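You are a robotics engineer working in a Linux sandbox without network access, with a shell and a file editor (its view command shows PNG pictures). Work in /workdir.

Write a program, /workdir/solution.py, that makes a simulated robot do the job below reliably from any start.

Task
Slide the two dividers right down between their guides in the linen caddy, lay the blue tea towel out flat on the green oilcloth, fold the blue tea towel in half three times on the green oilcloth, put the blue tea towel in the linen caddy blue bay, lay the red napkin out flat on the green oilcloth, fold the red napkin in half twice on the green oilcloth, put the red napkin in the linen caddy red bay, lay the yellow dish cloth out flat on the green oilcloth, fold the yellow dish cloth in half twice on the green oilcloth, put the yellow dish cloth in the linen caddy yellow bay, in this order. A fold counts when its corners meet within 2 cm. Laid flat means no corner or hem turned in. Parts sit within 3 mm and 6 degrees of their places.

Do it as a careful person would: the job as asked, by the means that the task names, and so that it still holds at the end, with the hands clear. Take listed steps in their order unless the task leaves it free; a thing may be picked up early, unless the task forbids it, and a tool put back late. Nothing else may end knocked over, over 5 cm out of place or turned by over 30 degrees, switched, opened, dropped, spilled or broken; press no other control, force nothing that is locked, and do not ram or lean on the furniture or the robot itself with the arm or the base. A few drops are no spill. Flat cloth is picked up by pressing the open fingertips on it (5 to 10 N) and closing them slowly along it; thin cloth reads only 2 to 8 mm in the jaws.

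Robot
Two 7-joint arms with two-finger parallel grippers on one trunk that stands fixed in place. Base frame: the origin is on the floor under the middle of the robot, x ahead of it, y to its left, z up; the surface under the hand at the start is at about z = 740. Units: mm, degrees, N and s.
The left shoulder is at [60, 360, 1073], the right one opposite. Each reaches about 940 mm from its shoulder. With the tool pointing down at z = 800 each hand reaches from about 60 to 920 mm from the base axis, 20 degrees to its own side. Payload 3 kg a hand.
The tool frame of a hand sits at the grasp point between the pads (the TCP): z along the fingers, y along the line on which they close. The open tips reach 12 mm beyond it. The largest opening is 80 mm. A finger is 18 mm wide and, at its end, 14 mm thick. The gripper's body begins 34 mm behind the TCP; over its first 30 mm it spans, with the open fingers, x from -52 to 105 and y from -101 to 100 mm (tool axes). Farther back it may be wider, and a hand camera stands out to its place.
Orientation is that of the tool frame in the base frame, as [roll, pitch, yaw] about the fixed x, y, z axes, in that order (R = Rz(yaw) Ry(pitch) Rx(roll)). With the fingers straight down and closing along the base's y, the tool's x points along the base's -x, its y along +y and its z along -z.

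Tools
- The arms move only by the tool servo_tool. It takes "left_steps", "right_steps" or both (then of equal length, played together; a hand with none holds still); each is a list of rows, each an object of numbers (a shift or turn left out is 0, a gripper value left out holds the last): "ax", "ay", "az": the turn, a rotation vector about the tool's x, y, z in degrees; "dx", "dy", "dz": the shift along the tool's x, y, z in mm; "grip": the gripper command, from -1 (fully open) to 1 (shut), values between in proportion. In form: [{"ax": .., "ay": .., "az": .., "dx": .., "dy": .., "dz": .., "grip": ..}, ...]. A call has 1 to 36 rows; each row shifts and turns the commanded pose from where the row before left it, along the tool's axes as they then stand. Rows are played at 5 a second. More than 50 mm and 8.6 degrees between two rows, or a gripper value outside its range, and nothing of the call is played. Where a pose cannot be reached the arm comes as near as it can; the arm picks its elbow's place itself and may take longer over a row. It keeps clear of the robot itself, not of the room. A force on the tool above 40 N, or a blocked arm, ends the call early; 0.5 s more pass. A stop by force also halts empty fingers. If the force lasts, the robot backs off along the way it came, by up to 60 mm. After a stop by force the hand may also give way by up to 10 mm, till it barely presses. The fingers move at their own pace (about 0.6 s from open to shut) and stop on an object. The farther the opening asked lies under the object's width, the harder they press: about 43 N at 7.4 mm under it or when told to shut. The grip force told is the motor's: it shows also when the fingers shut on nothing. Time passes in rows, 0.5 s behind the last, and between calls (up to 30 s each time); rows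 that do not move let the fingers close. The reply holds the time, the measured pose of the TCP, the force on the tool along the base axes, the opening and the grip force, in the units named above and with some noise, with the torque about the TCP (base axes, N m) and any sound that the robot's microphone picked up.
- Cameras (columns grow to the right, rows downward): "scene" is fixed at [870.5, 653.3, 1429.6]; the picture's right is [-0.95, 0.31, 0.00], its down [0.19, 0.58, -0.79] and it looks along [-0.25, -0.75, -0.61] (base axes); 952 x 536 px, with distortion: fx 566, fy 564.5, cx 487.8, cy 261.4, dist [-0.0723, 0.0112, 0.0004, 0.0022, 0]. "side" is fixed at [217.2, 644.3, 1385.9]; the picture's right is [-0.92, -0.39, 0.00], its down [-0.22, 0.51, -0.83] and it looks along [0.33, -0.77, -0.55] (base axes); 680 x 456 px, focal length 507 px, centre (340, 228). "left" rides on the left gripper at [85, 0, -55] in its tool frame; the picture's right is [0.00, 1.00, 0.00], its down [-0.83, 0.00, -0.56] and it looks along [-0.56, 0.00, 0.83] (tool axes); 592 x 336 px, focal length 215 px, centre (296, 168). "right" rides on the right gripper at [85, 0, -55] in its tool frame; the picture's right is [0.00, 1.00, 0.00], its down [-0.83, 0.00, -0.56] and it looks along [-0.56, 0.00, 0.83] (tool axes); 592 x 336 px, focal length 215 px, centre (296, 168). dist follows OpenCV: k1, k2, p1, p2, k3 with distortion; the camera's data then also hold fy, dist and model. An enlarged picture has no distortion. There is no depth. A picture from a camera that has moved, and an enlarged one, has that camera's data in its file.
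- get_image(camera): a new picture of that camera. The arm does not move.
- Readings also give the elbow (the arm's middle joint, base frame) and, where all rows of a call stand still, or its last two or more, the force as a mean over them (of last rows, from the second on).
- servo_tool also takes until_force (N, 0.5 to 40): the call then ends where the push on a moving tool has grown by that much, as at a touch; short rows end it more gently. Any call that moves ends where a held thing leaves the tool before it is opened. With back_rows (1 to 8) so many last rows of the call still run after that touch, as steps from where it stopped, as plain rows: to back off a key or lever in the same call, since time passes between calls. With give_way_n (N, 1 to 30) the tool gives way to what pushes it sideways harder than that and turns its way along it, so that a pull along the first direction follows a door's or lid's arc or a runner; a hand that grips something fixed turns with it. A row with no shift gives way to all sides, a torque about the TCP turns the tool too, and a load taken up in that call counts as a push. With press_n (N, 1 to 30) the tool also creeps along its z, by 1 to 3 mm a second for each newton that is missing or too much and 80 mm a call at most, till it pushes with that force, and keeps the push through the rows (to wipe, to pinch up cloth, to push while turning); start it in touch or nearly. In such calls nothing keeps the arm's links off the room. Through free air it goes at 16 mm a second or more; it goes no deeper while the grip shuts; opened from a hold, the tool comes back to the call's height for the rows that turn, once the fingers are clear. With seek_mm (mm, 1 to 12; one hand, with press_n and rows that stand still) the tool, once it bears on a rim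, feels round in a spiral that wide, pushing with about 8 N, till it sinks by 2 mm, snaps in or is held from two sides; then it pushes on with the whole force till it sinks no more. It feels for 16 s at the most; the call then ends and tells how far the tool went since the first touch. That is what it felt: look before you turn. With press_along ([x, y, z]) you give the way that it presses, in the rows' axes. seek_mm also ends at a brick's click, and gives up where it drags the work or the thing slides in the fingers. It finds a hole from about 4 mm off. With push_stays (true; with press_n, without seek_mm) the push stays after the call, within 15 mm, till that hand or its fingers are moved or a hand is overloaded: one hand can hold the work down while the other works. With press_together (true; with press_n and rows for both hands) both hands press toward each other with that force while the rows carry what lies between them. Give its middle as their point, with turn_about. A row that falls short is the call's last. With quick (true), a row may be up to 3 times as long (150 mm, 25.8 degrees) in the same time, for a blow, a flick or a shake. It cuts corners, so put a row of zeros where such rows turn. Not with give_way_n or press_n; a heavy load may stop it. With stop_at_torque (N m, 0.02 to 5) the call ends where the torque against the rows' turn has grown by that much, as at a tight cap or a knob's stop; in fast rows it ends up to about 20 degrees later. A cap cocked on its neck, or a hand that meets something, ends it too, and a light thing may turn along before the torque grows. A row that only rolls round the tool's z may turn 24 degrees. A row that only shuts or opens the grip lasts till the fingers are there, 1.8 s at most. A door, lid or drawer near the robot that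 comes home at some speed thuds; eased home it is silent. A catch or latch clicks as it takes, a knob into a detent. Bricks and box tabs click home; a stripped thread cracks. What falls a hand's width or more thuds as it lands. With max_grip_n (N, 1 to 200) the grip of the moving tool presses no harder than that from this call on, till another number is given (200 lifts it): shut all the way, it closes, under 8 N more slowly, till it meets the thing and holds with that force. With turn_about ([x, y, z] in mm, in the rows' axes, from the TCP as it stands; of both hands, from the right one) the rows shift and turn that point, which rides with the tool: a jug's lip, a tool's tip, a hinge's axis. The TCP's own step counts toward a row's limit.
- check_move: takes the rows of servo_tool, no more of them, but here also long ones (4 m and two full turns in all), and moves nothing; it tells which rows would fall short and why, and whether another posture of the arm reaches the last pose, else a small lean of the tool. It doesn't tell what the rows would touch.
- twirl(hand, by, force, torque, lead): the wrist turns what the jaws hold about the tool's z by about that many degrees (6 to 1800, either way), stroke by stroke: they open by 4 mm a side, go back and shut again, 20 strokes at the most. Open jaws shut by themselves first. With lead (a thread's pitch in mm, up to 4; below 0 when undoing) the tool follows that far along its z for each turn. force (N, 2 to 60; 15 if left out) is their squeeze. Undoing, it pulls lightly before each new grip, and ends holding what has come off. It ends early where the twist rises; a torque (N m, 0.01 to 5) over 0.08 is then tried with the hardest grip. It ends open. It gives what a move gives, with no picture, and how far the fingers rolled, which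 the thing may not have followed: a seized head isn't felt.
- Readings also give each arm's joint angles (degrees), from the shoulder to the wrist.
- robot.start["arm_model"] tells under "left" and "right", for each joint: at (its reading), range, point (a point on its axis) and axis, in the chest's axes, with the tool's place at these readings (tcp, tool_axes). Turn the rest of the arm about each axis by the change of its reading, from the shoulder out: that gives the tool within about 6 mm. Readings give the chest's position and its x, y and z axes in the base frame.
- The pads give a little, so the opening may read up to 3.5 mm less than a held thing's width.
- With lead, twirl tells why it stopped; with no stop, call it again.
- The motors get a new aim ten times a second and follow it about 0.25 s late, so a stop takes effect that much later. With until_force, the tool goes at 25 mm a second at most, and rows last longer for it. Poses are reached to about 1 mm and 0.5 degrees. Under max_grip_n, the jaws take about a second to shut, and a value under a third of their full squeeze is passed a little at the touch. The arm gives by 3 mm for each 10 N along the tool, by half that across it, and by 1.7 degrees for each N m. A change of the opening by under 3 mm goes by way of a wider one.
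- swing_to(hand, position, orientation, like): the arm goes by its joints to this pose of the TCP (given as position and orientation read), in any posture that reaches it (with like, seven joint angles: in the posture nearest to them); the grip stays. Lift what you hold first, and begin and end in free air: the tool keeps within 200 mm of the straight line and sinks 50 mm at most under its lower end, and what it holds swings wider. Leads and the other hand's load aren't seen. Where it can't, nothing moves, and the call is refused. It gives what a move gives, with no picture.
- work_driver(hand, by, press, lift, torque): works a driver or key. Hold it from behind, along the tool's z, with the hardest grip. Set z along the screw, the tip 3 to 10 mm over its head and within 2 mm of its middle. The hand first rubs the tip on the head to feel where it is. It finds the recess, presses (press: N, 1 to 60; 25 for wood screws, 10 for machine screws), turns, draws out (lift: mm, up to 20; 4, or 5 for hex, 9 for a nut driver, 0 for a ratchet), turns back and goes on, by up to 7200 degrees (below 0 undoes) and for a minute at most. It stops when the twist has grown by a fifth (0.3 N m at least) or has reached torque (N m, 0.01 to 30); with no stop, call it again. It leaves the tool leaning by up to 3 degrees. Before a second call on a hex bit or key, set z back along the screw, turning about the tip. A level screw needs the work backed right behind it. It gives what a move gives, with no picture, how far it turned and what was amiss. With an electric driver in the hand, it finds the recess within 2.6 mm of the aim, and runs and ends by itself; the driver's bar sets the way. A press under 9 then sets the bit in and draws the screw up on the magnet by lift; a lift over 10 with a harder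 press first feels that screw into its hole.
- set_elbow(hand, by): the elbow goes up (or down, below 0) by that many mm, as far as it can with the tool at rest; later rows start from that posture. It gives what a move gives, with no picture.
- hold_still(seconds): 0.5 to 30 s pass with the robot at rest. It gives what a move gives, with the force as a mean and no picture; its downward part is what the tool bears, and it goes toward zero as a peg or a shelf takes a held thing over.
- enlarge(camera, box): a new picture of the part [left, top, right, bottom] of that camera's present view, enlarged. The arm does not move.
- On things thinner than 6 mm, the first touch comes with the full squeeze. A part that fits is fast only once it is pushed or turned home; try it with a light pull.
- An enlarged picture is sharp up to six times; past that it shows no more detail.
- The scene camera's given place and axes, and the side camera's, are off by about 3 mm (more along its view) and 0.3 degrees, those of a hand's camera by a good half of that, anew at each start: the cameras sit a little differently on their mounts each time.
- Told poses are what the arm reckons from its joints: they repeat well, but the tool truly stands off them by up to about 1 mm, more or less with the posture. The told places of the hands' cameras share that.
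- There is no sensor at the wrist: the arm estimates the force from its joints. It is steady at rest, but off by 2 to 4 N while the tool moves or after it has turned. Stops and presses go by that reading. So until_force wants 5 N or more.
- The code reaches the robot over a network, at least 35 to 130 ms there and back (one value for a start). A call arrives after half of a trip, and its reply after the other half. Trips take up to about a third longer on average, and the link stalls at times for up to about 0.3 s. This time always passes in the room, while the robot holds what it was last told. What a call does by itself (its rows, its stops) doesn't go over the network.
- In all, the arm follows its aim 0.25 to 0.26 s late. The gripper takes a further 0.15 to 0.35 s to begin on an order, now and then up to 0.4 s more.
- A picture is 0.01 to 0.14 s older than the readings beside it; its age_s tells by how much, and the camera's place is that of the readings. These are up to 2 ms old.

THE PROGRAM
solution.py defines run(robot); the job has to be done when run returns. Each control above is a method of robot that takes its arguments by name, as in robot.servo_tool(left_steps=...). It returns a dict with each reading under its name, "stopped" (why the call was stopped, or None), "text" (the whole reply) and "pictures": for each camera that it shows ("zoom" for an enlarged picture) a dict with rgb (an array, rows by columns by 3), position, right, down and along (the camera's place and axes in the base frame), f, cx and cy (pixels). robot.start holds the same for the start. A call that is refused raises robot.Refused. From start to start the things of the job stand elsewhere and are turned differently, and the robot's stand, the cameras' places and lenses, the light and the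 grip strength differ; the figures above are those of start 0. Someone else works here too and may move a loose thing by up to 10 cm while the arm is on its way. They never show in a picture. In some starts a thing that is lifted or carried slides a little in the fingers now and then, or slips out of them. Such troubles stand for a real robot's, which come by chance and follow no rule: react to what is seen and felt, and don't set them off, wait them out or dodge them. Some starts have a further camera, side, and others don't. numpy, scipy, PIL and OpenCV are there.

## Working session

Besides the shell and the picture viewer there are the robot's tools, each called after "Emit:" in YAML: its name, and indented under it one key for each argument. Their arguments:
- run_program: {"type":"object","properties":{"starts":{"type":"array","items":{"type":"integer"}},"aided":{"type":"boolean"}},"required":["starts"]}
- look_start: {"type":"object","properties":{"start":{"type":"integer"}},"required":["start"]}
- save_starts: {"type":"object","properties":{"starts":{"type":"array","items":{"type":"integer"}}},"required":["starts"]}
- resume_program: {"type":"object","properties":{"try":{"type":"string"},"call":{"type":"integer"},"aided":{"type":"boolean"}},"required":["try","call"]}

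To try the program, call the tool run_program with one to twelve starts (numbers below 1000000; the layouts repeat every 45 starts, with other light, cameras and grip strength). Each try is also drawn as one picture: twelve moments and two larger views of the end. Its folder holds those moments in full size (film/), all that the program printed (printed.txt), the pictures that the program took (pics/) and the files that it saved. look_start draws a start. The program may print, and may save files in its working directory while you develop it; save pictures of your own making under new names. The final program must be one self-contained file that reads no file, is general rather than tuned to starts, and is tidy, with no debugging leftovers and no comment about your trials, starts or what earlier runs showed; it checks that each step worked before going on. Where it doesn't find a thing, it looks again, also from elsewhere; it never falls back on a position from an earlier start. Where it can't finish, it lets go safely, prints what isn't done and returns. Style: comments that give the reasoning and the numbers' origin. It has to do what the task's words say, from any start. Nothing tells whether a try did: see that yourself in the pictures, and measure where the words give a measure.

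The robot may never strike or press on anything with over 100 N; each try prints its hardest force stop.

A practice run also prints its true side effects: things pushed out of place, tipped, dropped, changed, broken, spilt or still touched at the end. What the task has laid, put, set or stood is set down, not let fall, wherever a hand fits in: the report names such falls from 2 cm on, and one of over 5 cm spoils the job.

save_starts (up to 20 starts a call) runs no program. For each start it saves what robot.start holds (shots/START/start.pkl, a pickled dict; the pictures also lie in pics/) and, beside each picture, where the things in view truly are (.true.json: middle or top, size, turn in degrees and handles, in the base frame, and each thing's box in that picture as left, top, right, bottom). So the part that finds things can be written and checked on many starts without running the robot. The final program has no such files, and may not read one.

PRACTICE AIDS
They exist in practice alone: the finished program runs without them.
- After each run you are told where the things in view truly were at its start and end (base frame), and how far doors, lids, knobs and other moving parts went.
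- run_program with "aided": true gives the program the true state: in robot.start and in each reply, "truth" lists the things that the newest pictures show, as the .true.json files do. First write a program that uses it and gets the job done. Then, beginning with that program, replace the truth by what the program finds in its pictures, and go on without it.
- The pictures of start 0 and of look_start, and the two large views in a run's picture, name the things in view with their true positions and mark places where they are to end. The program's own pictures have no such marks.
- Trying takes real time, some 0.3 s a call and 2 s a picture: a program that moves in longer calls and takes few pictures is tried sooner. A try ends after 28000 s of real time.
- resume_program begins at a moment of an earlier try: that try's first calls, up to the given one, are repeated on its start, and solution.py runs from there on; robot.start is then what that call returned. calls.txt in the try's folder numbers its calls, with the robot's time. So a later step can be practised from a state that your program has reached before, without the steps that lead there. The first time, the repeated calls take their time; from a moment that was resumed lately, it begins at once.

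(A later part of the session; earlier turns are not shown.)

Emit:
run_program:
  starts: [3,12,15,18,37,7,16,2,29,5,20,23]
  aided: true

```text
start 3: the program ran to its end; ended at 947 s after 543 calls; force stops 0; side effects: none; picture: runs/020_start3/film.png
truly, at the start (base frame, mm): divider middle [853.0, -146.0, 769.0], turned 83.0 degrees; divider middle [902.0, -152.0, 769.0], turned 83.0 degrees; blue tea towel middle [644.0, -101.0, 758.0], its own corners [[604.0, -214.0, 742.0], [602.0, -99.0, 741.0], [692.0, -20.0, 741.0], [787.0, -167.0, 742.0]], 27% lying open; green oilcloth top [571.0, -90.0, 740.0], turned 90.0 degrees; linen caddy blue bay top [476.0, -445.0, 746.0], turned 90.0 degrees; red napkin middle [509.0, 199.0, 759.0], its own corners [[517.0, 115.0, 741.0], [598.0, 196.0, 768.0], [541.0, 328.0, 752.0], [432.0, 155.0, 741.0]], 28% lying open; linen caddy red bay top [814.0, -445.0, 746.0], turned 90.0 degrees; yellow dish cloth middle [739.0, 265.0, 754.0], its own corners [[854.0, 272.0, 753.0], [804.0, 287.0, 741.0], [624.0, 312.0, 741.0], [703.0, 159.0, 742.0]], 37% lying open; linen caddy yellow bay top [636.0, -445.0, 746.0], turned 90.0 degrees; linen caddy middle [654.0, -445.0, 762.0], turned -90.0 degrees; green baguette pizza middle [566.0, 461.0, 761.0], turned 88.0 degrees; serving board middle [566.0, 495.0, 746.0], turned 90.0 degrees; red baguette pizza middle [566.0, 529.0, 761.0], turned 93.0 degrees; divider stand middle [877.0, -149.0, 750.0], turned 83.0 degrees
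truly, at the end (base frame, mm): divider middle [853.0, -146.0, 769.0], turned 83.0 degrees; divider middle [902.0, -152.0, 769.0], turned 83.0 degrees; blue tea towel middle [559.0, -180.0, 756.0], its own corners [[524.0, -280.0, 741.0], [544.0, -118.0, 747.0], [601.0, -217.0, 743.0], [613.0, -231.0, 751.0]], 16% lying open; green oilcloth top [571.0, -90.0, 740.0], turned 90.0 degrees; linen caddy blue bay top [487.0, -494.0, 746.0], turned 93.0 degrees; red napkin middle [533.0, 123.0, 750.0], its own corners [[533.0, -25.0, 759.0], [609.0, 132.0, 756.0], [468.0, 255.0, 741.0], [560.0, 86.0, 741.0]], 34% lying open; linen caddy red bay top [824.0, -476.0, 746.0], turned 93.0 degrees; yellow dish cloth middle [740.0, 265.0, 753.0], its own corners [[854.0, 272.0, 753.0], [804.0, 287.0, 741.0], [624.0, 312.0, 741.0], [711.0, 159.0, 742.0]], 37% lying open; linen caddy yellow bay top [646.0, -486.0, 746.0], turned 93.0 degrees; linen caddy middle [664.0, -485.0, 762.0], turned -87.0 degrees

start 12: the program ran to its end; ended at 71 s after 46 calls; force stops 0; side effects: none; picture: runs/020_start12/film.png
truly, at the start (base frame, mm): divider middle [804.0, -237.0, 769.0], turned 73.0 degrees; divider middle [852.0, -251.0, 769.0], turned 73.0 degrees; blue tea towel middle [565.0, -124.0, 760.0], its own corners [[538.0, -247.0, 748.0], [504.0, -146.0, 741.0], [595.0, -25.0, 742.0], [660.0, -140.0, 741.0]], 23% lying open; green oilcloth top [521.0, -140.0, 740.0], turned 90.0 degrees; linen caddy blue bay top [426.0, -495.0, 746.0], turned 90.0 degrees; red napkin middle [456.0, 167.0, 757.0], its own corners [[485.0, 104.0, 741.0], [547.0, 187.0, 764.0], [448.0, 294.0, 741.0], [348.0, 122.0, 741.0]], 32% lying open; linen caddy red bay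 top [764.0, -495.0, 746.0], turned 90.0 degrees; yellow dish cloth middle [684.0, 239.0, 758.0], its own corners [[775.0, 266.0, 767.0], [711.0, 285.0, 743.0], [675.0, 214.0, 777.0], [724.0, 128.0, 749.0]], 27% lying open; linen caddy yellow bay top [586.0, -495.0, 746.0], turned 90.0 degrees; linen caddy middle [604.0, -495.0, 762.0], turned -90.0 degrees; divider stand middle [828.0, -244.0, 750.0], turned 73.0 degrees; green baguette pizza middle [516.0, 411.0, 761.0], turned 88.0 degrees
truly, at the end (base frame, mm): divider middle [804.0, -237.0, 769.0], turned 73.0 degrees; divider middle [852.0, -251.0, 769.0], turned 73.0 degrees; blue tea towel middle [495.0, -129.0, 743.0], its own corners [[329.0, -284.0, 748.0], [692.0, -266.0, 744.0], [684.0, 26.0, 741.0], [294.0, -20.0, 758.0]], 89% lying open; green oilcloth top [521.0, -140.0, 740.0], turned 90.0 degrees; linen caddy blue bay top [426.0, -495.0, 746.0], turned 90.0 degrees; red napkin middle [455.0, 166.0, 756.0], its own corners [[485.0, 102.0, 741.0], [548.0, 183.0, 765.0], [448.0, 294.0, 741.0], [348.0, 121.0, 741.0]], 31% lying open; linen caddy red bay top [764.0, -495.0, 746.0], turned 90.0 degrees; yellow dish cloth middle [684.0, 239.0, 758.0], its own corners [[775.0, 266.0, 767.0], [711.0, 285.0, 743.0], [675.0, 214.0, 777.0], [724.0, 128.0, 749.0]], 27% lying open; linen caddy yellow bay top [586.0, -495.0, 746.0], turned 90.0 degrees; linen caddy middle [604.0, -495.0, 762.0], turned -90.0 degrees; divider stand middle [828.0, -244.0, 750.0], turned 73.0 degrees

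start 15: the program ran to its end; ended at 896 s after 513 calls; force stops 2, the hardest at 83 N; side effects: none; picture: runs/020_start15/film.png
truly, at the start (base frame, mm): divider middle [835.0, -146.0, 769.0], turned 68.0 degrees; divider middle [882.0, -164.0, 769.0], turned 68.0 degrees; blue tea towel middle [608.0, -52.0, 758.0], its own corners [[558.0, -159.0, 748.0], [555.0, -41.0, 741.0], [612.0, 63.0, 741.0], [734.0, -102.0, 742.0]], 25% lying open; green oilcloth top [571.0, -90.0, 740.0], turned 90.0 degrees; linen caddy blue bay top [476.0, -445.0, 746.0], turned 90.0 degrees; red napkin middle [482.0, 235.0, 757.0], its own corners [[491.0, 189.0, 744.0], [570.0, 271.0, 764.0], [470.0, 381.0, 741.0], [423.0, 223.0, 741.0]], 39% lying open; linen caddy red bay top [814.0, -445.0, 746.0], turned 90.0 degrees; yellow dish cloth middle [749.0, 300.0, 755.0], its own corners [[847.0, 283.0, 750.0], [806.0, 342.0, 741.0], [682.0, 265.0, 741.0], [745.0, 188.0, 742.0]], 35% lying open; linen caddy yellow bay top [636.0, -445.0, 746.0], turned 90.0 degrees; linen caddy middle [654.0, -445.0, 762.0], turned -90.0 degrees; green baguette pizza middle [566.0, 461.0, 761.0], turned 88.0 degrees; divider stand middle [858.0, -155.0, 750.0], turned 68.0 degrees; serving board middle [566.0, 495.0, 746.0], turned 90.0 degrees
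truly, at the end (base frame, mm): divider middle [835.0, -146.0, 769.0], turned 68.0 degrees; divider middle [882.0, -164.0, 769.0], turned 68.0 degrees; blue tea towel middle [571.0, -81.0, 749.0], its own corners [[519.0, -121.0, 772.0], [512.0, -121.0, 760.0], [506.0, -121.0, 769.0], [520.0, -86.0, 777.0]], 15% lying open; green oilcloth top [571.0, -90.0, 740.0], turned 90.0 degrees; linen caddy blue bay top [476.0, -491.0, 746.0], turned 90.0 degrees; red napkin middle [482.0, 235.0, 757.0], its own corners [[491.0, 189.0, 744.0], [570.0, 272.0, 763.0], [470.0, 381.0, 741.0], [423.0, 223.0, 741.0]], 39% lying open; linen caddy red bay top [814.0, -489.0, 746.0], turned 90.0 degrees; yellow dish cloth middle [749.0, 300.0, 755.0], its own corners [[847.0, 283.0, 750.0], [806.0, 342.0, 741.0], [682.0, 265.0, 741.0], [745.0, 188.0, 742.0]], 35% lying open; linen caddy yellow bay top [636.0, -490.0, 746.0], turned 90.0 degrees; linen caddy middle [654.0, -490.0, 762.0], turned -90.0 degrees; divider stand middle [858.0, -155.0, 750.0], turned 68.0 degrees

start 18: the program ran to its end; ended at 894 s after 778 calls; force stops 1, the hardest at 42 N; side effects: none; picture: runs/020_start18/film.png
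truly, at the start (base frame, mm): divider middle [790.0, -209.0, 769.0], turned 109.0 degrees; divider middle [837.0, -193.0, 769.0], turned 109.0 degrees; blue tea towel middle [558.0, -111.0, 761.0], its own corners [[555.0, -229.0, 741.0], [511.0, -117.0, 741.0], [598.0, -30.0, 741.0], [635.0, -139.0, 744.0]], 25% lying open; green oilcloth top [521.0, -90.0, 740.0], turned 90.0 degrees; linen caddy blue bay top [426.0, -445.0, 746.0], turned 90.0 degrees; red napkin middle [446.0, 200.0, 756.0], its own corners [[467.0, 144.0, 741.0], [534.0, 221.0, 761.0], [441.0, 349.0, 741.0], [328.0, 179.0, 741.0]], 38% lying open; linen caddy red bay top [764.0, -445.0, 746.0], turned 90.0 degrees; yellow dish cloth middle [703.0, 219.0, 751.0], its own corners [[820.0, 208.0, 745.0], [760.0, 244.0, 741.0], [632.0, 171.0, 741.0], [693.0, 112.0, 742.0]], 37% lying open; linen caddy yellow bay top [586.0, -445.0, 746.0], turned 90.0 degrees; linen caddy middle [604.0, -445.0, 762.0], turned -90.0 degrees; divider stand middle [814.0, -201.0, 750.0], turned 109.0 degrees; green baguette pizza middle [516.0, 461.0, 761.0], turned 88.0 degrees
truly, at the end (base frame, mm): divider middle [790.0, -209.0, 769.0], turned 109.0 degrees; divider middle [837.0, -193.0, 769.0], turned 109.0 degrees; blue tea towel middle [390.0, -316.0, 750.0], its own corners [[324.0, -386.0, 747.0], [388.0, -341.0, 743.0], [337.0, -381.0, 747.0], [326.0, -391.0, 744.0]], 16% lying open; green oilcloth top [521.0, -90.0, 740.0], turned 90.0 degrees; linen caddy blue bay top [433.0, -494.0, 746.0], turned 91.0 degrees; red napkin middle [442.0, 187.0, 752.0], its own corners [[458.0, 133.0, 741.0], [532.0, 209.0, 761.0], [429.0, 352.0, 741.0], [336.0, 164.0, 741.0]], 43% lying open; linen caddy red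 bay top [771.0, -487.0, 746.0], turned 91.0 degrees; yellow dish cloth middle [703.0, 219.0, 751.0], its own corners [[820.0, 208.0, 745.0], [760.0, 244.0, 741.0], [632.0, 171.0, 741.0], [693.0, 112.0, 742.0]], 37% lying open; linen caddy yellow bay top [593.0, -491.0, 746.0], turned 91.0 degrees; divider stand middle [814.0, -201.0, 750.0], turned 109.0 degrees; green baguette pizza middle [516.0, 461.0, 761.0], turned 88.0 degrees; serving board middle [516.0, 495.0, 746.0], turned 90.0 degrees; red baguette pizza middle [516.0, 529.0, 761.0], turned 93.0 degrees

start 37: the program ran to its end; ended at 945 s after 530 calls; force stops 1, the hardest at 40 N; side effects: blue towel is still touched; picture: runs/020_start37/film.png
truly, at the start (base frame, mm): divider middle [722.0, -200.0, 769.0], turned 83.0 degrees; divider middle [771.0, -206.0, 769.0], turned 83.0 degrees; blue tea towel middle [537.0, -37.0, 759.0], its own corners [[537.0, -165.0, 741.0], [492.0, -54.0, 741.0], [553.0, 59.0, 741.0], [669.0, -44.0, 742.0]], 26% lying open; green oilcloth top [471.0, -90.0, 740.0], turned 90.0 degrees; linen caddy blue bay top [376.0, -445.0, 746.0], turned 90.0 degrees; red napkin middle [383.0, 268.0, 756.0], its own corners [[417.0, 203.0, 741.0], [484.0, 296.0, 764.0], [403.0, 397.0, 741.0], [296.0, 241.0, 742.0]], 35% lying open; linen caddy red bay top [714.0, -445.0, 746.0], turned 90.0 degrees; yellow dish cloth middle [635.0, 275.0, 756.0], its own corners [[736.0, 316.0, 755.0], [673.0, 325.0, 742.0], [626.0, 250.0, 795.0], [650.0, 166.0, 745.0]], 27% lying open; linen caddy yellow bay top [536.0, -445.0, 746.0], turned 90.0 degrees; linen caddy middle [554.0, -445.0, 762.0], turned -90.0 degrees; divider stand middle [746.0, -203.0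, 750.0], turned 83.0 degrees; green baguette pizza middle [466.0, 461.0, 761.0], turned 88.0 degrees; serving board middle [466.0, 495.0, 746.0], turned 90.0 degrees; red baguette pizza middle [466.0, 529.0, 761.0], turned 93.0 degrees
truly, at the end (base frame, mm): divider middle [708.0, -189.0, 769.0], turned 64.0 degrees; divider middle [750.0, -223.0, 769.0], turned 65.0 degrees; blue tea towel middle [455.0, -114.0, 742.0], its own corners [[333.0, 104.0, 752.0], [310.0, -301.0, 764.0], [572.0, -335.0, 741.0], [616.0, 77.0, 741.0]], 96% lying open; green oilcloth top [471.0, -90.0, 740.0], turned 90.0 degrees; linen caddy blue bay top [376.0, -445.0, 746.0], turned 90.0 degrees; red napkin middle [383.0, 268.0, 756.0], its own corners [[417.0, 203.0, 741.0], [484.0, 296.0, 764.0], [403.0, 397.0, 741.0], [296.0, 241.0, 742.0]], 35% lying open; linen caddy red bay top [714.0, -445.0, 746.0], turned 90.0 degrees; yellow dish cloth middle [635.0, 275.0, 756.0], its own corners [[736.0, 316.0, 755.0], [673.0, 325.0, 742.0], [626.0, 250.0, 795.0], [650.0, 166.0, 745.0]], 27% lying open; linen caddy yellow bay top [536.0, -445.0, 746.0], turned 90.0 degrees; linen caddy middle [554.0, -445.0, 762.0], turned -90.0 degrees; divider stand middle [727.0, -213.0, 750.0], turned 64.0 degrees; green baguette pizza middle [466.0, 461.0, 761.0], turned 88.0 degrees; serving board middle [466.0, 495.0, 746.0], turned 90.0 degrees

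start 7: the program ran to its end; ended at 921 s after 470 calls; force stops 0; side effects: red napkin is still touched; picture: runs/020_start7/film.png
truly, at the start (base frame, mm): divider middle [754.0, -278.0, 769.0], turned 95.0 degrees; divider middle [803.0, -273.0, 769.0], turned 95.0 degrees; blue tea towel middle [555.0, -158.0, 759.0], its own corners [[504.0, -269.0, 742.0], [502.0, -147.0, 741.0], [591.0, -59.0, 741.0], [684.0, -224.0, 743.0]], 27% lying open; green oilcloth top [521.0, -140.0, 740.0], turned 90.0 degrees; linen caddy blue bay top [426.0, -495.0, 746.0], turned 90.0 degrees; red napkin middle [439.0, 152.0, 757.0], its own corners [[453.0, 68.0, 741.0], [496.0, 188.0, 764.0], [456.0, 297.0, 753.0], [383.0, 146.0, 741.0]], 37% lying open; linen caddy red bay top [764.0, -495.0, 746.0], turned 90.0 degrees; yellow dish cloth middle [690.0, 189.0, 755.0], its own corners [[800.0, 207.0, 742.0], [734.0, 235.0, 741.0], [589.0, 221.0, 741.0], [705.0, 71.0, 742.0]], 38% lying open; linen caddy yellow bay top [586.0, -495.0, 746.0], turned 90.0 degrees; linen caddy middle [604.0, -495.0, 762.0], turned -90.0 degrees; divider stand middle [779.0, -275.0, 750.0], turned 95.0 degrees; green baguette pizza middle [516.0, 411.0, 761.0], turned 88.0 degrees
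truly, at the end (base frame, mm): divider middle [754.0, -278.0, 769.0], turned 95.0 degrees; divider middle [803.0, -273.0, 769.0], turned 95.0 degrees; blue tea towel middle [422.0, -498.0, 779.0], its own corners [[403.0, -588.0, 747.0], [354.0, -463.0, 787.0], [454.0, -448.0, 747.0], [473.0, -528.0, 749.0]], 18% lying open; green oilcloth top [521.0, -140.0, 740.0], turned 90.0 degrees; linen caddy blue bay top [426.0, -495.0, 746.0], turned 90.0 degrees; red napkin middle [525.0, -149.0, 742.0], its own corners [[380.0, -2.0, 744.0], [376.0, -291.0, 741.0], [667.0, -291.0, 748.0], [661.0, -10.0, 747.0]], 97% lying open; linen caddy red bay top [764.0, -495.0, 746.0], turned 90.0 degrees; yellow dish cloth middle [690.0, 189.0, 755.0], its own corners [[800.0, 207.0, 742.0], [734.0, 235.0, 741.0], [589.0, 221.0, 741.0], [705.0, 71.0, 742.0]], 38% lying open; linen caddy yellow bay top [586.0, -495.0, 746.0], turned 90.0 degrees; linen caddy middle [604.0, -495.0, 762.0], turned -90.0 degrees; divider stand middle [779.0, -275.0, 750.0], turned 95.0 degrees
truly, parts that move: pizza box inner wall turns from 90 (shut) to 0 (open) degrees: -0 at the start, -0 to -0 on the way, -0 at the end

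start 16: the program ran to its end; ended at 892 s after 481 calls; force stops 6, the hardest at 40 N; side effects: red napkin is still touched; picture: runs/020_start16/film.png
truly, at the start (base frame, mm): divider middle [772.0, -115.0, 769.0], turned 88.0 degrees; divider middle [822.0, -117.0, 769.0], turned 88.0 degrees; blue tea towel middle [593.0, -131.0, 760.0], its own corners [[551.0, -251.0, 748.0], [540.0, -155.0, 741.0], [622.0, -43.0, 741.0], [694.0, -155.0, 743.0]], 24% lying open; green oilcloth top [521.0, -140.0, 740.0], turned 90.0 degrees; linen caddy blue bay top [426.0, -495.0, 746.0], turned 90.0 degrees; red napkin middle [440.0, 146.0, 757.0], its own corners [[445.0, 92.0, 741.0], [522.0, 170.0, 781.0], [449.0, 272.0, 741.0], [340.0, 132.0, 741.0]], 30% lying open; linen caddy red bay top [764.0, -495.0, 746.0], turned 90.0 degrees; yellow dish cloth middle [739.0, 181.0, 754.0], its own corners [[842.0, 221.0, 744.0], [796.0, 224.0, 741.0], [665.0, 151.0, 741.0], [771.0, 78.0, 742.0]], 34% lying open; linen caddy yellow bay top [586.0, -495.0, 746.0], turned 90.0 degrees; green baguette pizza middle [516.0, 411.0, 761.0], turned 88.0 degrees; linen caddy middle [604.0, -495.0, 762.0], turned -90.0 degrees; serving board middle [516.0, 445.0, 746.0], turned 90.0 degrees; red baguette pizza middle [516.0, 479.0, 761.0], turned 93.0 degrees; divider stand middle [797.0, -116.0, 750.0], turned 88.0 degrees
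truly, at the end (base frame, mm): divider middle [772.0, -115.0, 769.0], turned 88.0 degrees; divider middle [822.0, -117.0, 769.0], turned 88.0 degrees; blue tea towel middle [425.0, -500.0, 784.0], its own corners [[459.0, -582.0, 747.0], [381.0, -493.0, 757.0], [459.0, -495.0, 747.0], [498.0, -471.0, 748.0]], 15% lying open; green oilcloth top [521.0, -140.0, 740.0], turned 90.0 degrees; red napkin middle [519.0, -144.0, 742.0], its own corners [[373.0, -294.0, 744.0], [367.0, -10.0, 741.0], [658.0, 11.0, 743.0], [666.0, -280.0, 741.0]], 96% lying open; linen caddy red bay top [764.0, -495.0, 746.0], turned 90.0 degrees; yellow dish cloth middle [739.0, 181.0, 754.0], its own corners [[842.0, 221.0, 744.0], [796.0, 224.0, 741.0], [665.0, 151.0, 741.0], [771.0, 78.0, 742.0]], 34% lying open; linen caddy yellow bay top [586.0, -495.0, 746.0], turned 90.0 degrees; linen caddy middle [604.0, -495.0, 762.0], turned -90.0 degrees
truly, parts that move: pizza box inner wall turns from 90 (shut) to 0 (open) degrees: -0 at the start, -0 to -0 on the way, -0 at the end; pizza box wall top turns from 90 (shut) to 0 (open) degrees: -0 at the start, -0 to -0 on the way, -0 at the end

start 2: the program ran to its end; ended at 1004 s after 522 calls; force stops 1, the hardest at 40 N; side effects: red napkin is still touched; picture: runs/020_start2/film.png
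truly, at the start (base frame, mm): divider middle [811.0, -151.0, 769.0], turned 84.0 degrees; divider middle [861.0, -156.0, 769.0], turned 84.0 degrees; blue tea towel middle [615.0, -114.0, 760.0], its own corners [[560.0, -213.0, 744.0], [562.0, -102.0, 741.0], [629.0, -16.0, 744.0], [755.0, -165.0, 744.0]], 24% lying open; green oilcloth top [571.0, -90.0, 740.0], turned 90.0 degrees; linen caddy blue bay top [476.0, -445.0, 746.0], turned 90.0 degrees; red napkin middle [495.0, 218.0, 762.0], its own corners [[505.0, 165.0, 741.0], [589.0, 242.0, 764.0], [503.0, 341.0, 741.0], [396.0, 175.0, 741.0]], 30% lying open; linen caddy red bay top [814.0, -445.0, 746.0], turned 90.0 degrees; yellow dish cloth middle [748.0, 254.0, 756.0], its own corners [[835.0, 309.0, 748.0], [780.0, 308.0, 742.0], [731.0, 193.0, 744.0], [767.0, 137.0, 750.0]], 29% lying open; linen caddy yellow bay top [636.0, -445.0, 746.0], turned 90.0 degrees; linen caddy middle [654.0, -445.0, 762.0], turned -90.0 degrees; green baguette pizza middle [566.0, 461.0, 761.0], turned 88.0 degrees; serving board middle [566.0, 495.0, 746.0], turned 90.0 degrees; red baguette pizza middle [566.0, 529.0, 761.0], turned 93.0 degrees; divider stand middle [836.0, -154.0, 750.0], turned 84.0 degrees
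truly, at the end (base frame, mm): divider middle [811.0, -151.0, 769.0], turned 84.0 degrees; divider middle [861.0, -156.0, 769.0], turned 84.0 degrees; blue tea towel middle [478.0, -434.0, 779.0], its own corners [[434.0, -486.0, 747.0], [404.0, -405.0, 773.0], [461.0, -437.0, 748.0], [554.0, -486.0, 747.0]], 15% lying open; green oilcloth top [571.0, -90.0, 740.0], turned 90.0 degrees; linen caddy blue bay top [476.0, -445.0, 746.0], turned 90.0 degrees; red napkin middle [526.0, -110.0, 742.0], its own corners [[399.0, 57.0, 745.0], [670.0, 1.0, 741.0], [649.0, -274.0, 741.0], [399.0, -229.0, 741.0]], 94% lying open; linen caddy red bay top [814.0, -445.0, 746.0], turned 90.0 degrees; yellow dish cloth middle [748.0, 254.0, 756.0], its own corners [[835.0, 309.0, 748.0], [780.0, 308.0, 742.0], [731.0, 193.0, 744.0], [767.0, 137.0, 750.0]], 29% lying open; linen caddy yellow bay top [636.0, -445.0, 746.0], turned 90.0 degrees; linen caddy middle [654.0, -445.0, 762.0], turned -90.0 degrees
truly, parts that move: pizza box inner wall turns from 90 (shut) to 0 (open) degrees: -0 at the start, -0 to -0 on the way, -0 at the end; pizza box wall top turns from 90 (shut) to 0 (open) degrees: -0 at the start, -0 to -0 on the way, -0 at the end; pizza box front wall turns from 90 (shut) to 0 (open) degrees: -0 at the start, -0 to -0 on the way, -0 at the end

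start 29: the program ran to its end; ended at 901 s after 465 calls; force stops 1, the hardest at 40 N; side effects: none; picture: runs/020_start29/film.png
truly, at the start (base frame, mm): divider middle [785.0, -145.0, 769.0], turned 72.0 degrees; divider middle [832.0, -160.0, 769.0], turned 72.0 degrees; blue tea towel middle [555.0, -50.0, 762.0], its own corners [[526.0, -179.0, 745.0], [508.0, -65.0, 741.0], [589.0, 26.0, 741.0], [626.0, -114.0, 752.0]], 26% lying open; green oilcloth top [521.0, -40.0, 740.0], turned 90.0 degrees; linen caddy blue bay top [426.0, -395.0, 746.0], turned 90.0 degrees; red napkin middle [455.0, 229.0, 756.0], its own corners [[463.0, 180.0, 741.0], [545.0, 257.0, 764.0], [454.0, 358.0, 741.0], [348.0, 197.0, 741.0]], 32% lying open; linen caddy red bay top [764.0, -395.0, 746.0], turned 90.0 degrees; yellow dish cloth middle [705.0, 264.0, 754.0], its own corners [[818.0, 303.0, 746.0], [759.0, 303.0, 741.0], [567.0, 241.0, 741.0], [720.0, 150.0, 742.0]], 41% lying open; linen caddy yellow bay top [586.0, -395.0, 746.0], turned 90.0 degrees; linen caddy middle [604.0, -395.0, 762.0], turned -90.0 degrees; green baguette pizza middle [516.0, 511.0, 761.0], turned 88.0 degrees; divider stand middle [809.0, -153.0, 750.0], turned 72.0 degrees; serving board middle [516.0, 545.0, 746.0], turned 90.0 degrees; red baguette pizza middle [516.0, 579.0, 761.0], turned 93.0 degrees
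truly, at the end (base frame, mm): divider middle [785.0, -145.0, 769.0], turned 72.0 degrees; divider middle [832.0, -160.0, 769.0], turned 72.0 degrees; blue tea towel middle [425.0, -405.0, 786.0], its own corners [[379.0, -416.0, 766.0], [361.0, -432.0, 747.0], [423.0, -393.0, 747.0], [490.0, -432.0, 747.0]], 13% lying open; green oilcloth top [521.0, -40.0, 740.0], turned 90.0 degrees; linen caddy blue bay top [426.0, -395.0, 746.0], turned 90.0 degrees; red napkin middle [488.0, -61.0, 742.0], its own corners [[332.0, -197.0, 741.0], [594.0, -212.0, 741.0], [620.0, 75.0, 741.0], [364.0, 96.0, 756.0]], 93% lying open; linen caddy red bay top [764.0, -395.0, 746.0], turned 90.0 degrees; yellow dish cloth middle [705.0, 264.0, 754.0], its own corners [[818.0, 303.0, 746.0], [759.0, 303.0, 741.0], [567.0, 241.0, 741.0], [720.0, 150.0, 742.0]], 41% lying open; linen caddy yellow bay top [586.0, -395.0, 746.0], turned 90.0 degrees; divider stand middle [809.0, -153.0, 750.0], turned 72.0 degrees; linen caddy middle [604.0, -395.0, 762.0], turned -90.0 degrees; green baguette pizza middle [516.0, 511.0, 761.0], turned 88.0 degrees; serving board middle [516.0, 545.0, 746.0], turned 90.0 degrees; red baguette pizza middle [516.0, 579.0, 761.0], turned 93.0 degrees

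start 5: the program ran to its end; ended at 1001 s after 586 calls; force stops 0; side effects: none; picture: runs/020_start5/film.png
truly, at the start (base frame, mm): divider middle [773.0, -162.0, 769.0], turned 78.0 degrees; divider middle [822.0, -173.0, 769.0], turned 78.0 degrees; blue tea towel middle [560.0, -103.0, 760.0], its own corners [[574.0, -227.0, 741.0], [502.0, -131.0, 741.0], [575.0, -15.0, 744.0], [609.0, -113.0, 772.0]], 25% lying open; green oilcloth top [521.0, -140.0, 740.0], turned 90.0 degrees; linen caddy blue bay top [426.0, -495.0, 746.0], turned 90.0 degrees; red napkin middle [439.0, 174.0, 757.0], its own corners [[445.0, 111.0, 741.0], [516.0, 203.0, 767.0], [466.0, 298.0, 741.0], [353.0, 126.0, 741.0]], 31% lying open; linen caddy red bay top [764.0, -495.0, 746.0], turned 90.0 degrees; yellow dish cloth middle [705.0, 176.0, 757.0], its own corners [[808.0, 183.0, 760.0], [748.0, 206.0, 743.0], [706.0, 157.0, 781.0], [686.0, 58.0, 753.0]], 26% lying open; linen caddy yellow bay top [586.0, -495.0, 746.0], turned 90.0 degrees; green baguette pizza middle [516.0, 411.0, 761.0], turned 88.0 degrees; linen caddy middle [604.0, -495.0, 762.0], turned -90.0 degrees; serving board middle [516.0, 445.0, 746.0], turned 90.0 degrees
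truly, at the end (base frame, mm): divider middle [773.0, -162.0, 769.0], turned 78.0 degrees; divider middle [822.0, -172.0, 769.0], turned 78.0 degrees; blue tea towel middle [441.0, -480.0, 783.0], its own corners [[466.0, -567.0, 747.0], [395.0, -478.0, 751.0], [425.0, -501.0, 747.0], [523.0, -454.0, 751.0]], 14% lying open; green oilcloth top [521.0, -140.0, 740.0], turned 90.0 degrees; linen caddy blue bay top [426.0, -495.0, 746.0], turned 90.0 degrees; red napkin middle [440.0, 174.0, 757.0], its own corners [[453.0, 111.0, 741.0], [516.0, 204.0, 766.0], [466.0, 298.0, 741.0], [352.0, 126.0, 741.0]], 31% lying open; linen caddy red bay top [764.0, -495.0, 746.0], turned 90.0 degrees; yellow dish cloth middle [500.0, -217.0, 747.0], its own corners [[548.0, -281.0, 758.0], [548.0, -141.0, 741.0], [563.0, -293.0, 742.0], [560.0, -285.0, 753.0]], 33% lying open; linen caddy yellow bay top [586.0, -495.0, 746.0], turned 90.0 degrees; linen caddy middle [604.0, -495.0, 762.0], turned -90.0 degrees; divider stand middle [797.0, -167.0, 750.0], turned 78.0 degrees

start 20: the program ran to its end; ended at 872 s after 497 calls; force stops 0; side effects: none; picture: runs/020_start20/film.png
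truly, at the start (base frame, mm): divider middle [810.0, -168.0, 769.0], turned 86.0 degrees; divider middle [860.0, -172.0, 769.0], turned 86.0 degrees; blue tea towel middle [624.0, -93.0, 759.0], its own corners [[606.0, -229.0, 750.0], [576.0, -111.0, 741.0], [646.0, 4.0, 741.0], [749.0, -137.0, 743.0]], 29% lying open; green oilcloth top [571.0, -90.0, 740.0], turned 90.0 degrees; linen caddy blue bay top [476.0, -445.0, 746.0], turned 90.0 degrees; red napkin middle [491.0, 202.0, 756.0], its own corners [[498.0, 127.0, 740.0], [579.0, 212.0, 745.0], [538.0, 331.0, 741.0], [406.0, 175.0, 741.0]], 33% lying open; linen caddy red bay top [814.0, -445.0, 746.0], turned 90.0 degrees; yellow dish cloth middle [773.0, 222.0, 759.0], its own corners [[870.0, 185.0, 758.0], [838.0, 237.0, 741.0], [750.0, 204.0, 781.0], [740.0, 134.0, 741.0]], 26% lying open; linen caddy yellow bay top [636.0, -445.0, 746.0], turned 90.0 degrees; linen caddy middle [654.0, -445.0, 762.0], turned -90.0 degrees; green baguette pizza middle [566.0, 461.0, 761.0], turned 88.0 degrees; serving board middle [566.0, 495.0, 746.0], turned 90.0 degrees
truly, at the end (base frame, mm): divider middle [810.0, -168.0, 769.0], turned 86.0 degrees; divider middle [860.0, -172.0, 769.0], turned 86.0 degrees; blue tea towel middle [483.0, -441.0, 784.0], its own corners [[461.0, -478.0, 747.0], [387.0, -454.0, 778.0], [483.0, -425.0, 747.0], [520.0, -423.0, 751.0]], 15% lying open; green oilcloth top [571.0, -90.0, 740.0], turned 90.0 degrees; linen caddy blue bay top [476.0, -445.0, 746.0], turned 90.0 degrees; red napkin middle [490.0, 201.0, 755.0], its own corners [[498.0, 128.0, 741.0], [578.0, 212.0, 745.0], [538.0, 331.0, 741.0], [406.0, 175.0, 741.0]], 33% lying open; linen caddy red bay top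 [814.0, -445.0, 746.0], turned 90.0 degrees; yellow dish cloth middle [474.0, -189.0, 749.0], its own corners [[394.0, -247.0, 752.0], [406.0, -246.0, 758.0], [441.0, -270.0, 743.0], [470.0, -87.0, 741.0]], 30% lying open; linen caddy yellow bay top [636.0, -445.0, 746.0], turned 90.0 degrees; linen caddy middle [654.0, -445.0, 762.0], turned -90.0 degrees; divider stand middle [835.0, -170.0, 750.0], turned 86.0 degrees

start 23: the program ran to its end; ended at 972 s after 574 calls; force stops 2, the hardest at 40 N; side effects: yellow cloth is still touched; picture: runs/020_start23/film.png
truly, at the start (base frame, mm): divider middle [789.0, -250.0, 769.0], turned 97.0 degrees; divider middle [839.0, -244.0, 769.0], turned 97.0 degrees; blue tea towel middle [580.0, -132.0, 760.0], its own corners [[587.0, -253.0, 750.0], [531.0, -157.0, 741.0], [535.0, -32.0, 750.0], [718.0, -145.0, 744.0]], 26% lying open; green oilcloth top [521.0, -140.0, 740.0], turned 90.0 degrees; linen caddy blue bay top [426.0, -495.0, 746.0], turned 90.0 degrees; red napkin middle [435.0, 163.0, 759.0], its own corners [[454.0, 109.0, 741.0], [503.0, 212.0, 761.0], [437.0, 303.0, 741.0], [349.0, 146.0, 748.0]], 37% lying open; linen caddy red bay top [764.0, -495.0, 746.0], turned 90.0 degrees; yellow dish cloth middle [672.0, 233.0, 755.0], its own corners [[773.0, 238.0, 749.0], [704.0, 286.0, 742.0], [600.0, 168.0, 741.0], [700.0, 118.0, 759.0]], 38% lying open; linen caddy yellow bay top [586.0, -495.0, 746.0], turned 90.0 degrees; linen caddy middle [604.0, -495.0, 762.0], turned -90.0 degrees; green baguette pizza middle [516.0, 411.0, 761.0], turned 88.0 degrees; divider stand middle [814.0, -247.0, 750.0], turned 97.0 degrees; serving board middle [516.0, 445.0,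 746.0], turned 90.0 degrees; red baguette pizza middle [516.0, 479.0, 761.0], turned 93.0 degrees
truly, at the end (base frame, mm): divider middle [789.0, -250.0, 769.0], turned 97.0 degrees; divider middle [839.0, -244.0, 769.0], turned 97.0 degrees; blue tea towel middle [419.0, -491.0, 786.0], its own corners [[389.0, -561.0, 747.0], [357.0, -466.0, 747.0], [433.0, -484.0, 747.0], [496.0, -495.0, 749.0]], 16% lying open; green oilcloth top [521.0, -140.0, 740.0], turned 90.0 degrees; linen caddy blue bay top [426.0, -495.0, 746.0], turned 90.0 degrees; red napkin middle [435.0, 163.0, 759.0], its own corners [[454.0, 109.0, 741.0], [503.0, 212.0, 761.0], [437.0, 303.0, 741.0], [349.0, 146.0, 748.0]], 37% lying open; linen caddy red bay top [764.0, -495.0, 746.0], turned 90.0 degrees; yellow dish cloth middle [518.0, -159.0, 742.0], its own corners [[390.0, -28.0, 742.0], [621.0, -60.0, 763.0], [641.0, -293.0, 741.0], [391.0, -275.0, 744.0]], 98% lying open; linen caddy yellow bay top [586.0, -495.0, 746.0], turned 90.0 degrees; linen caddy middle [604.0, -495.0, 762.0], turned -90.0 degrees; divider stand middle [814.0, -247.0, 750.0], turned 97.0 degrees
```

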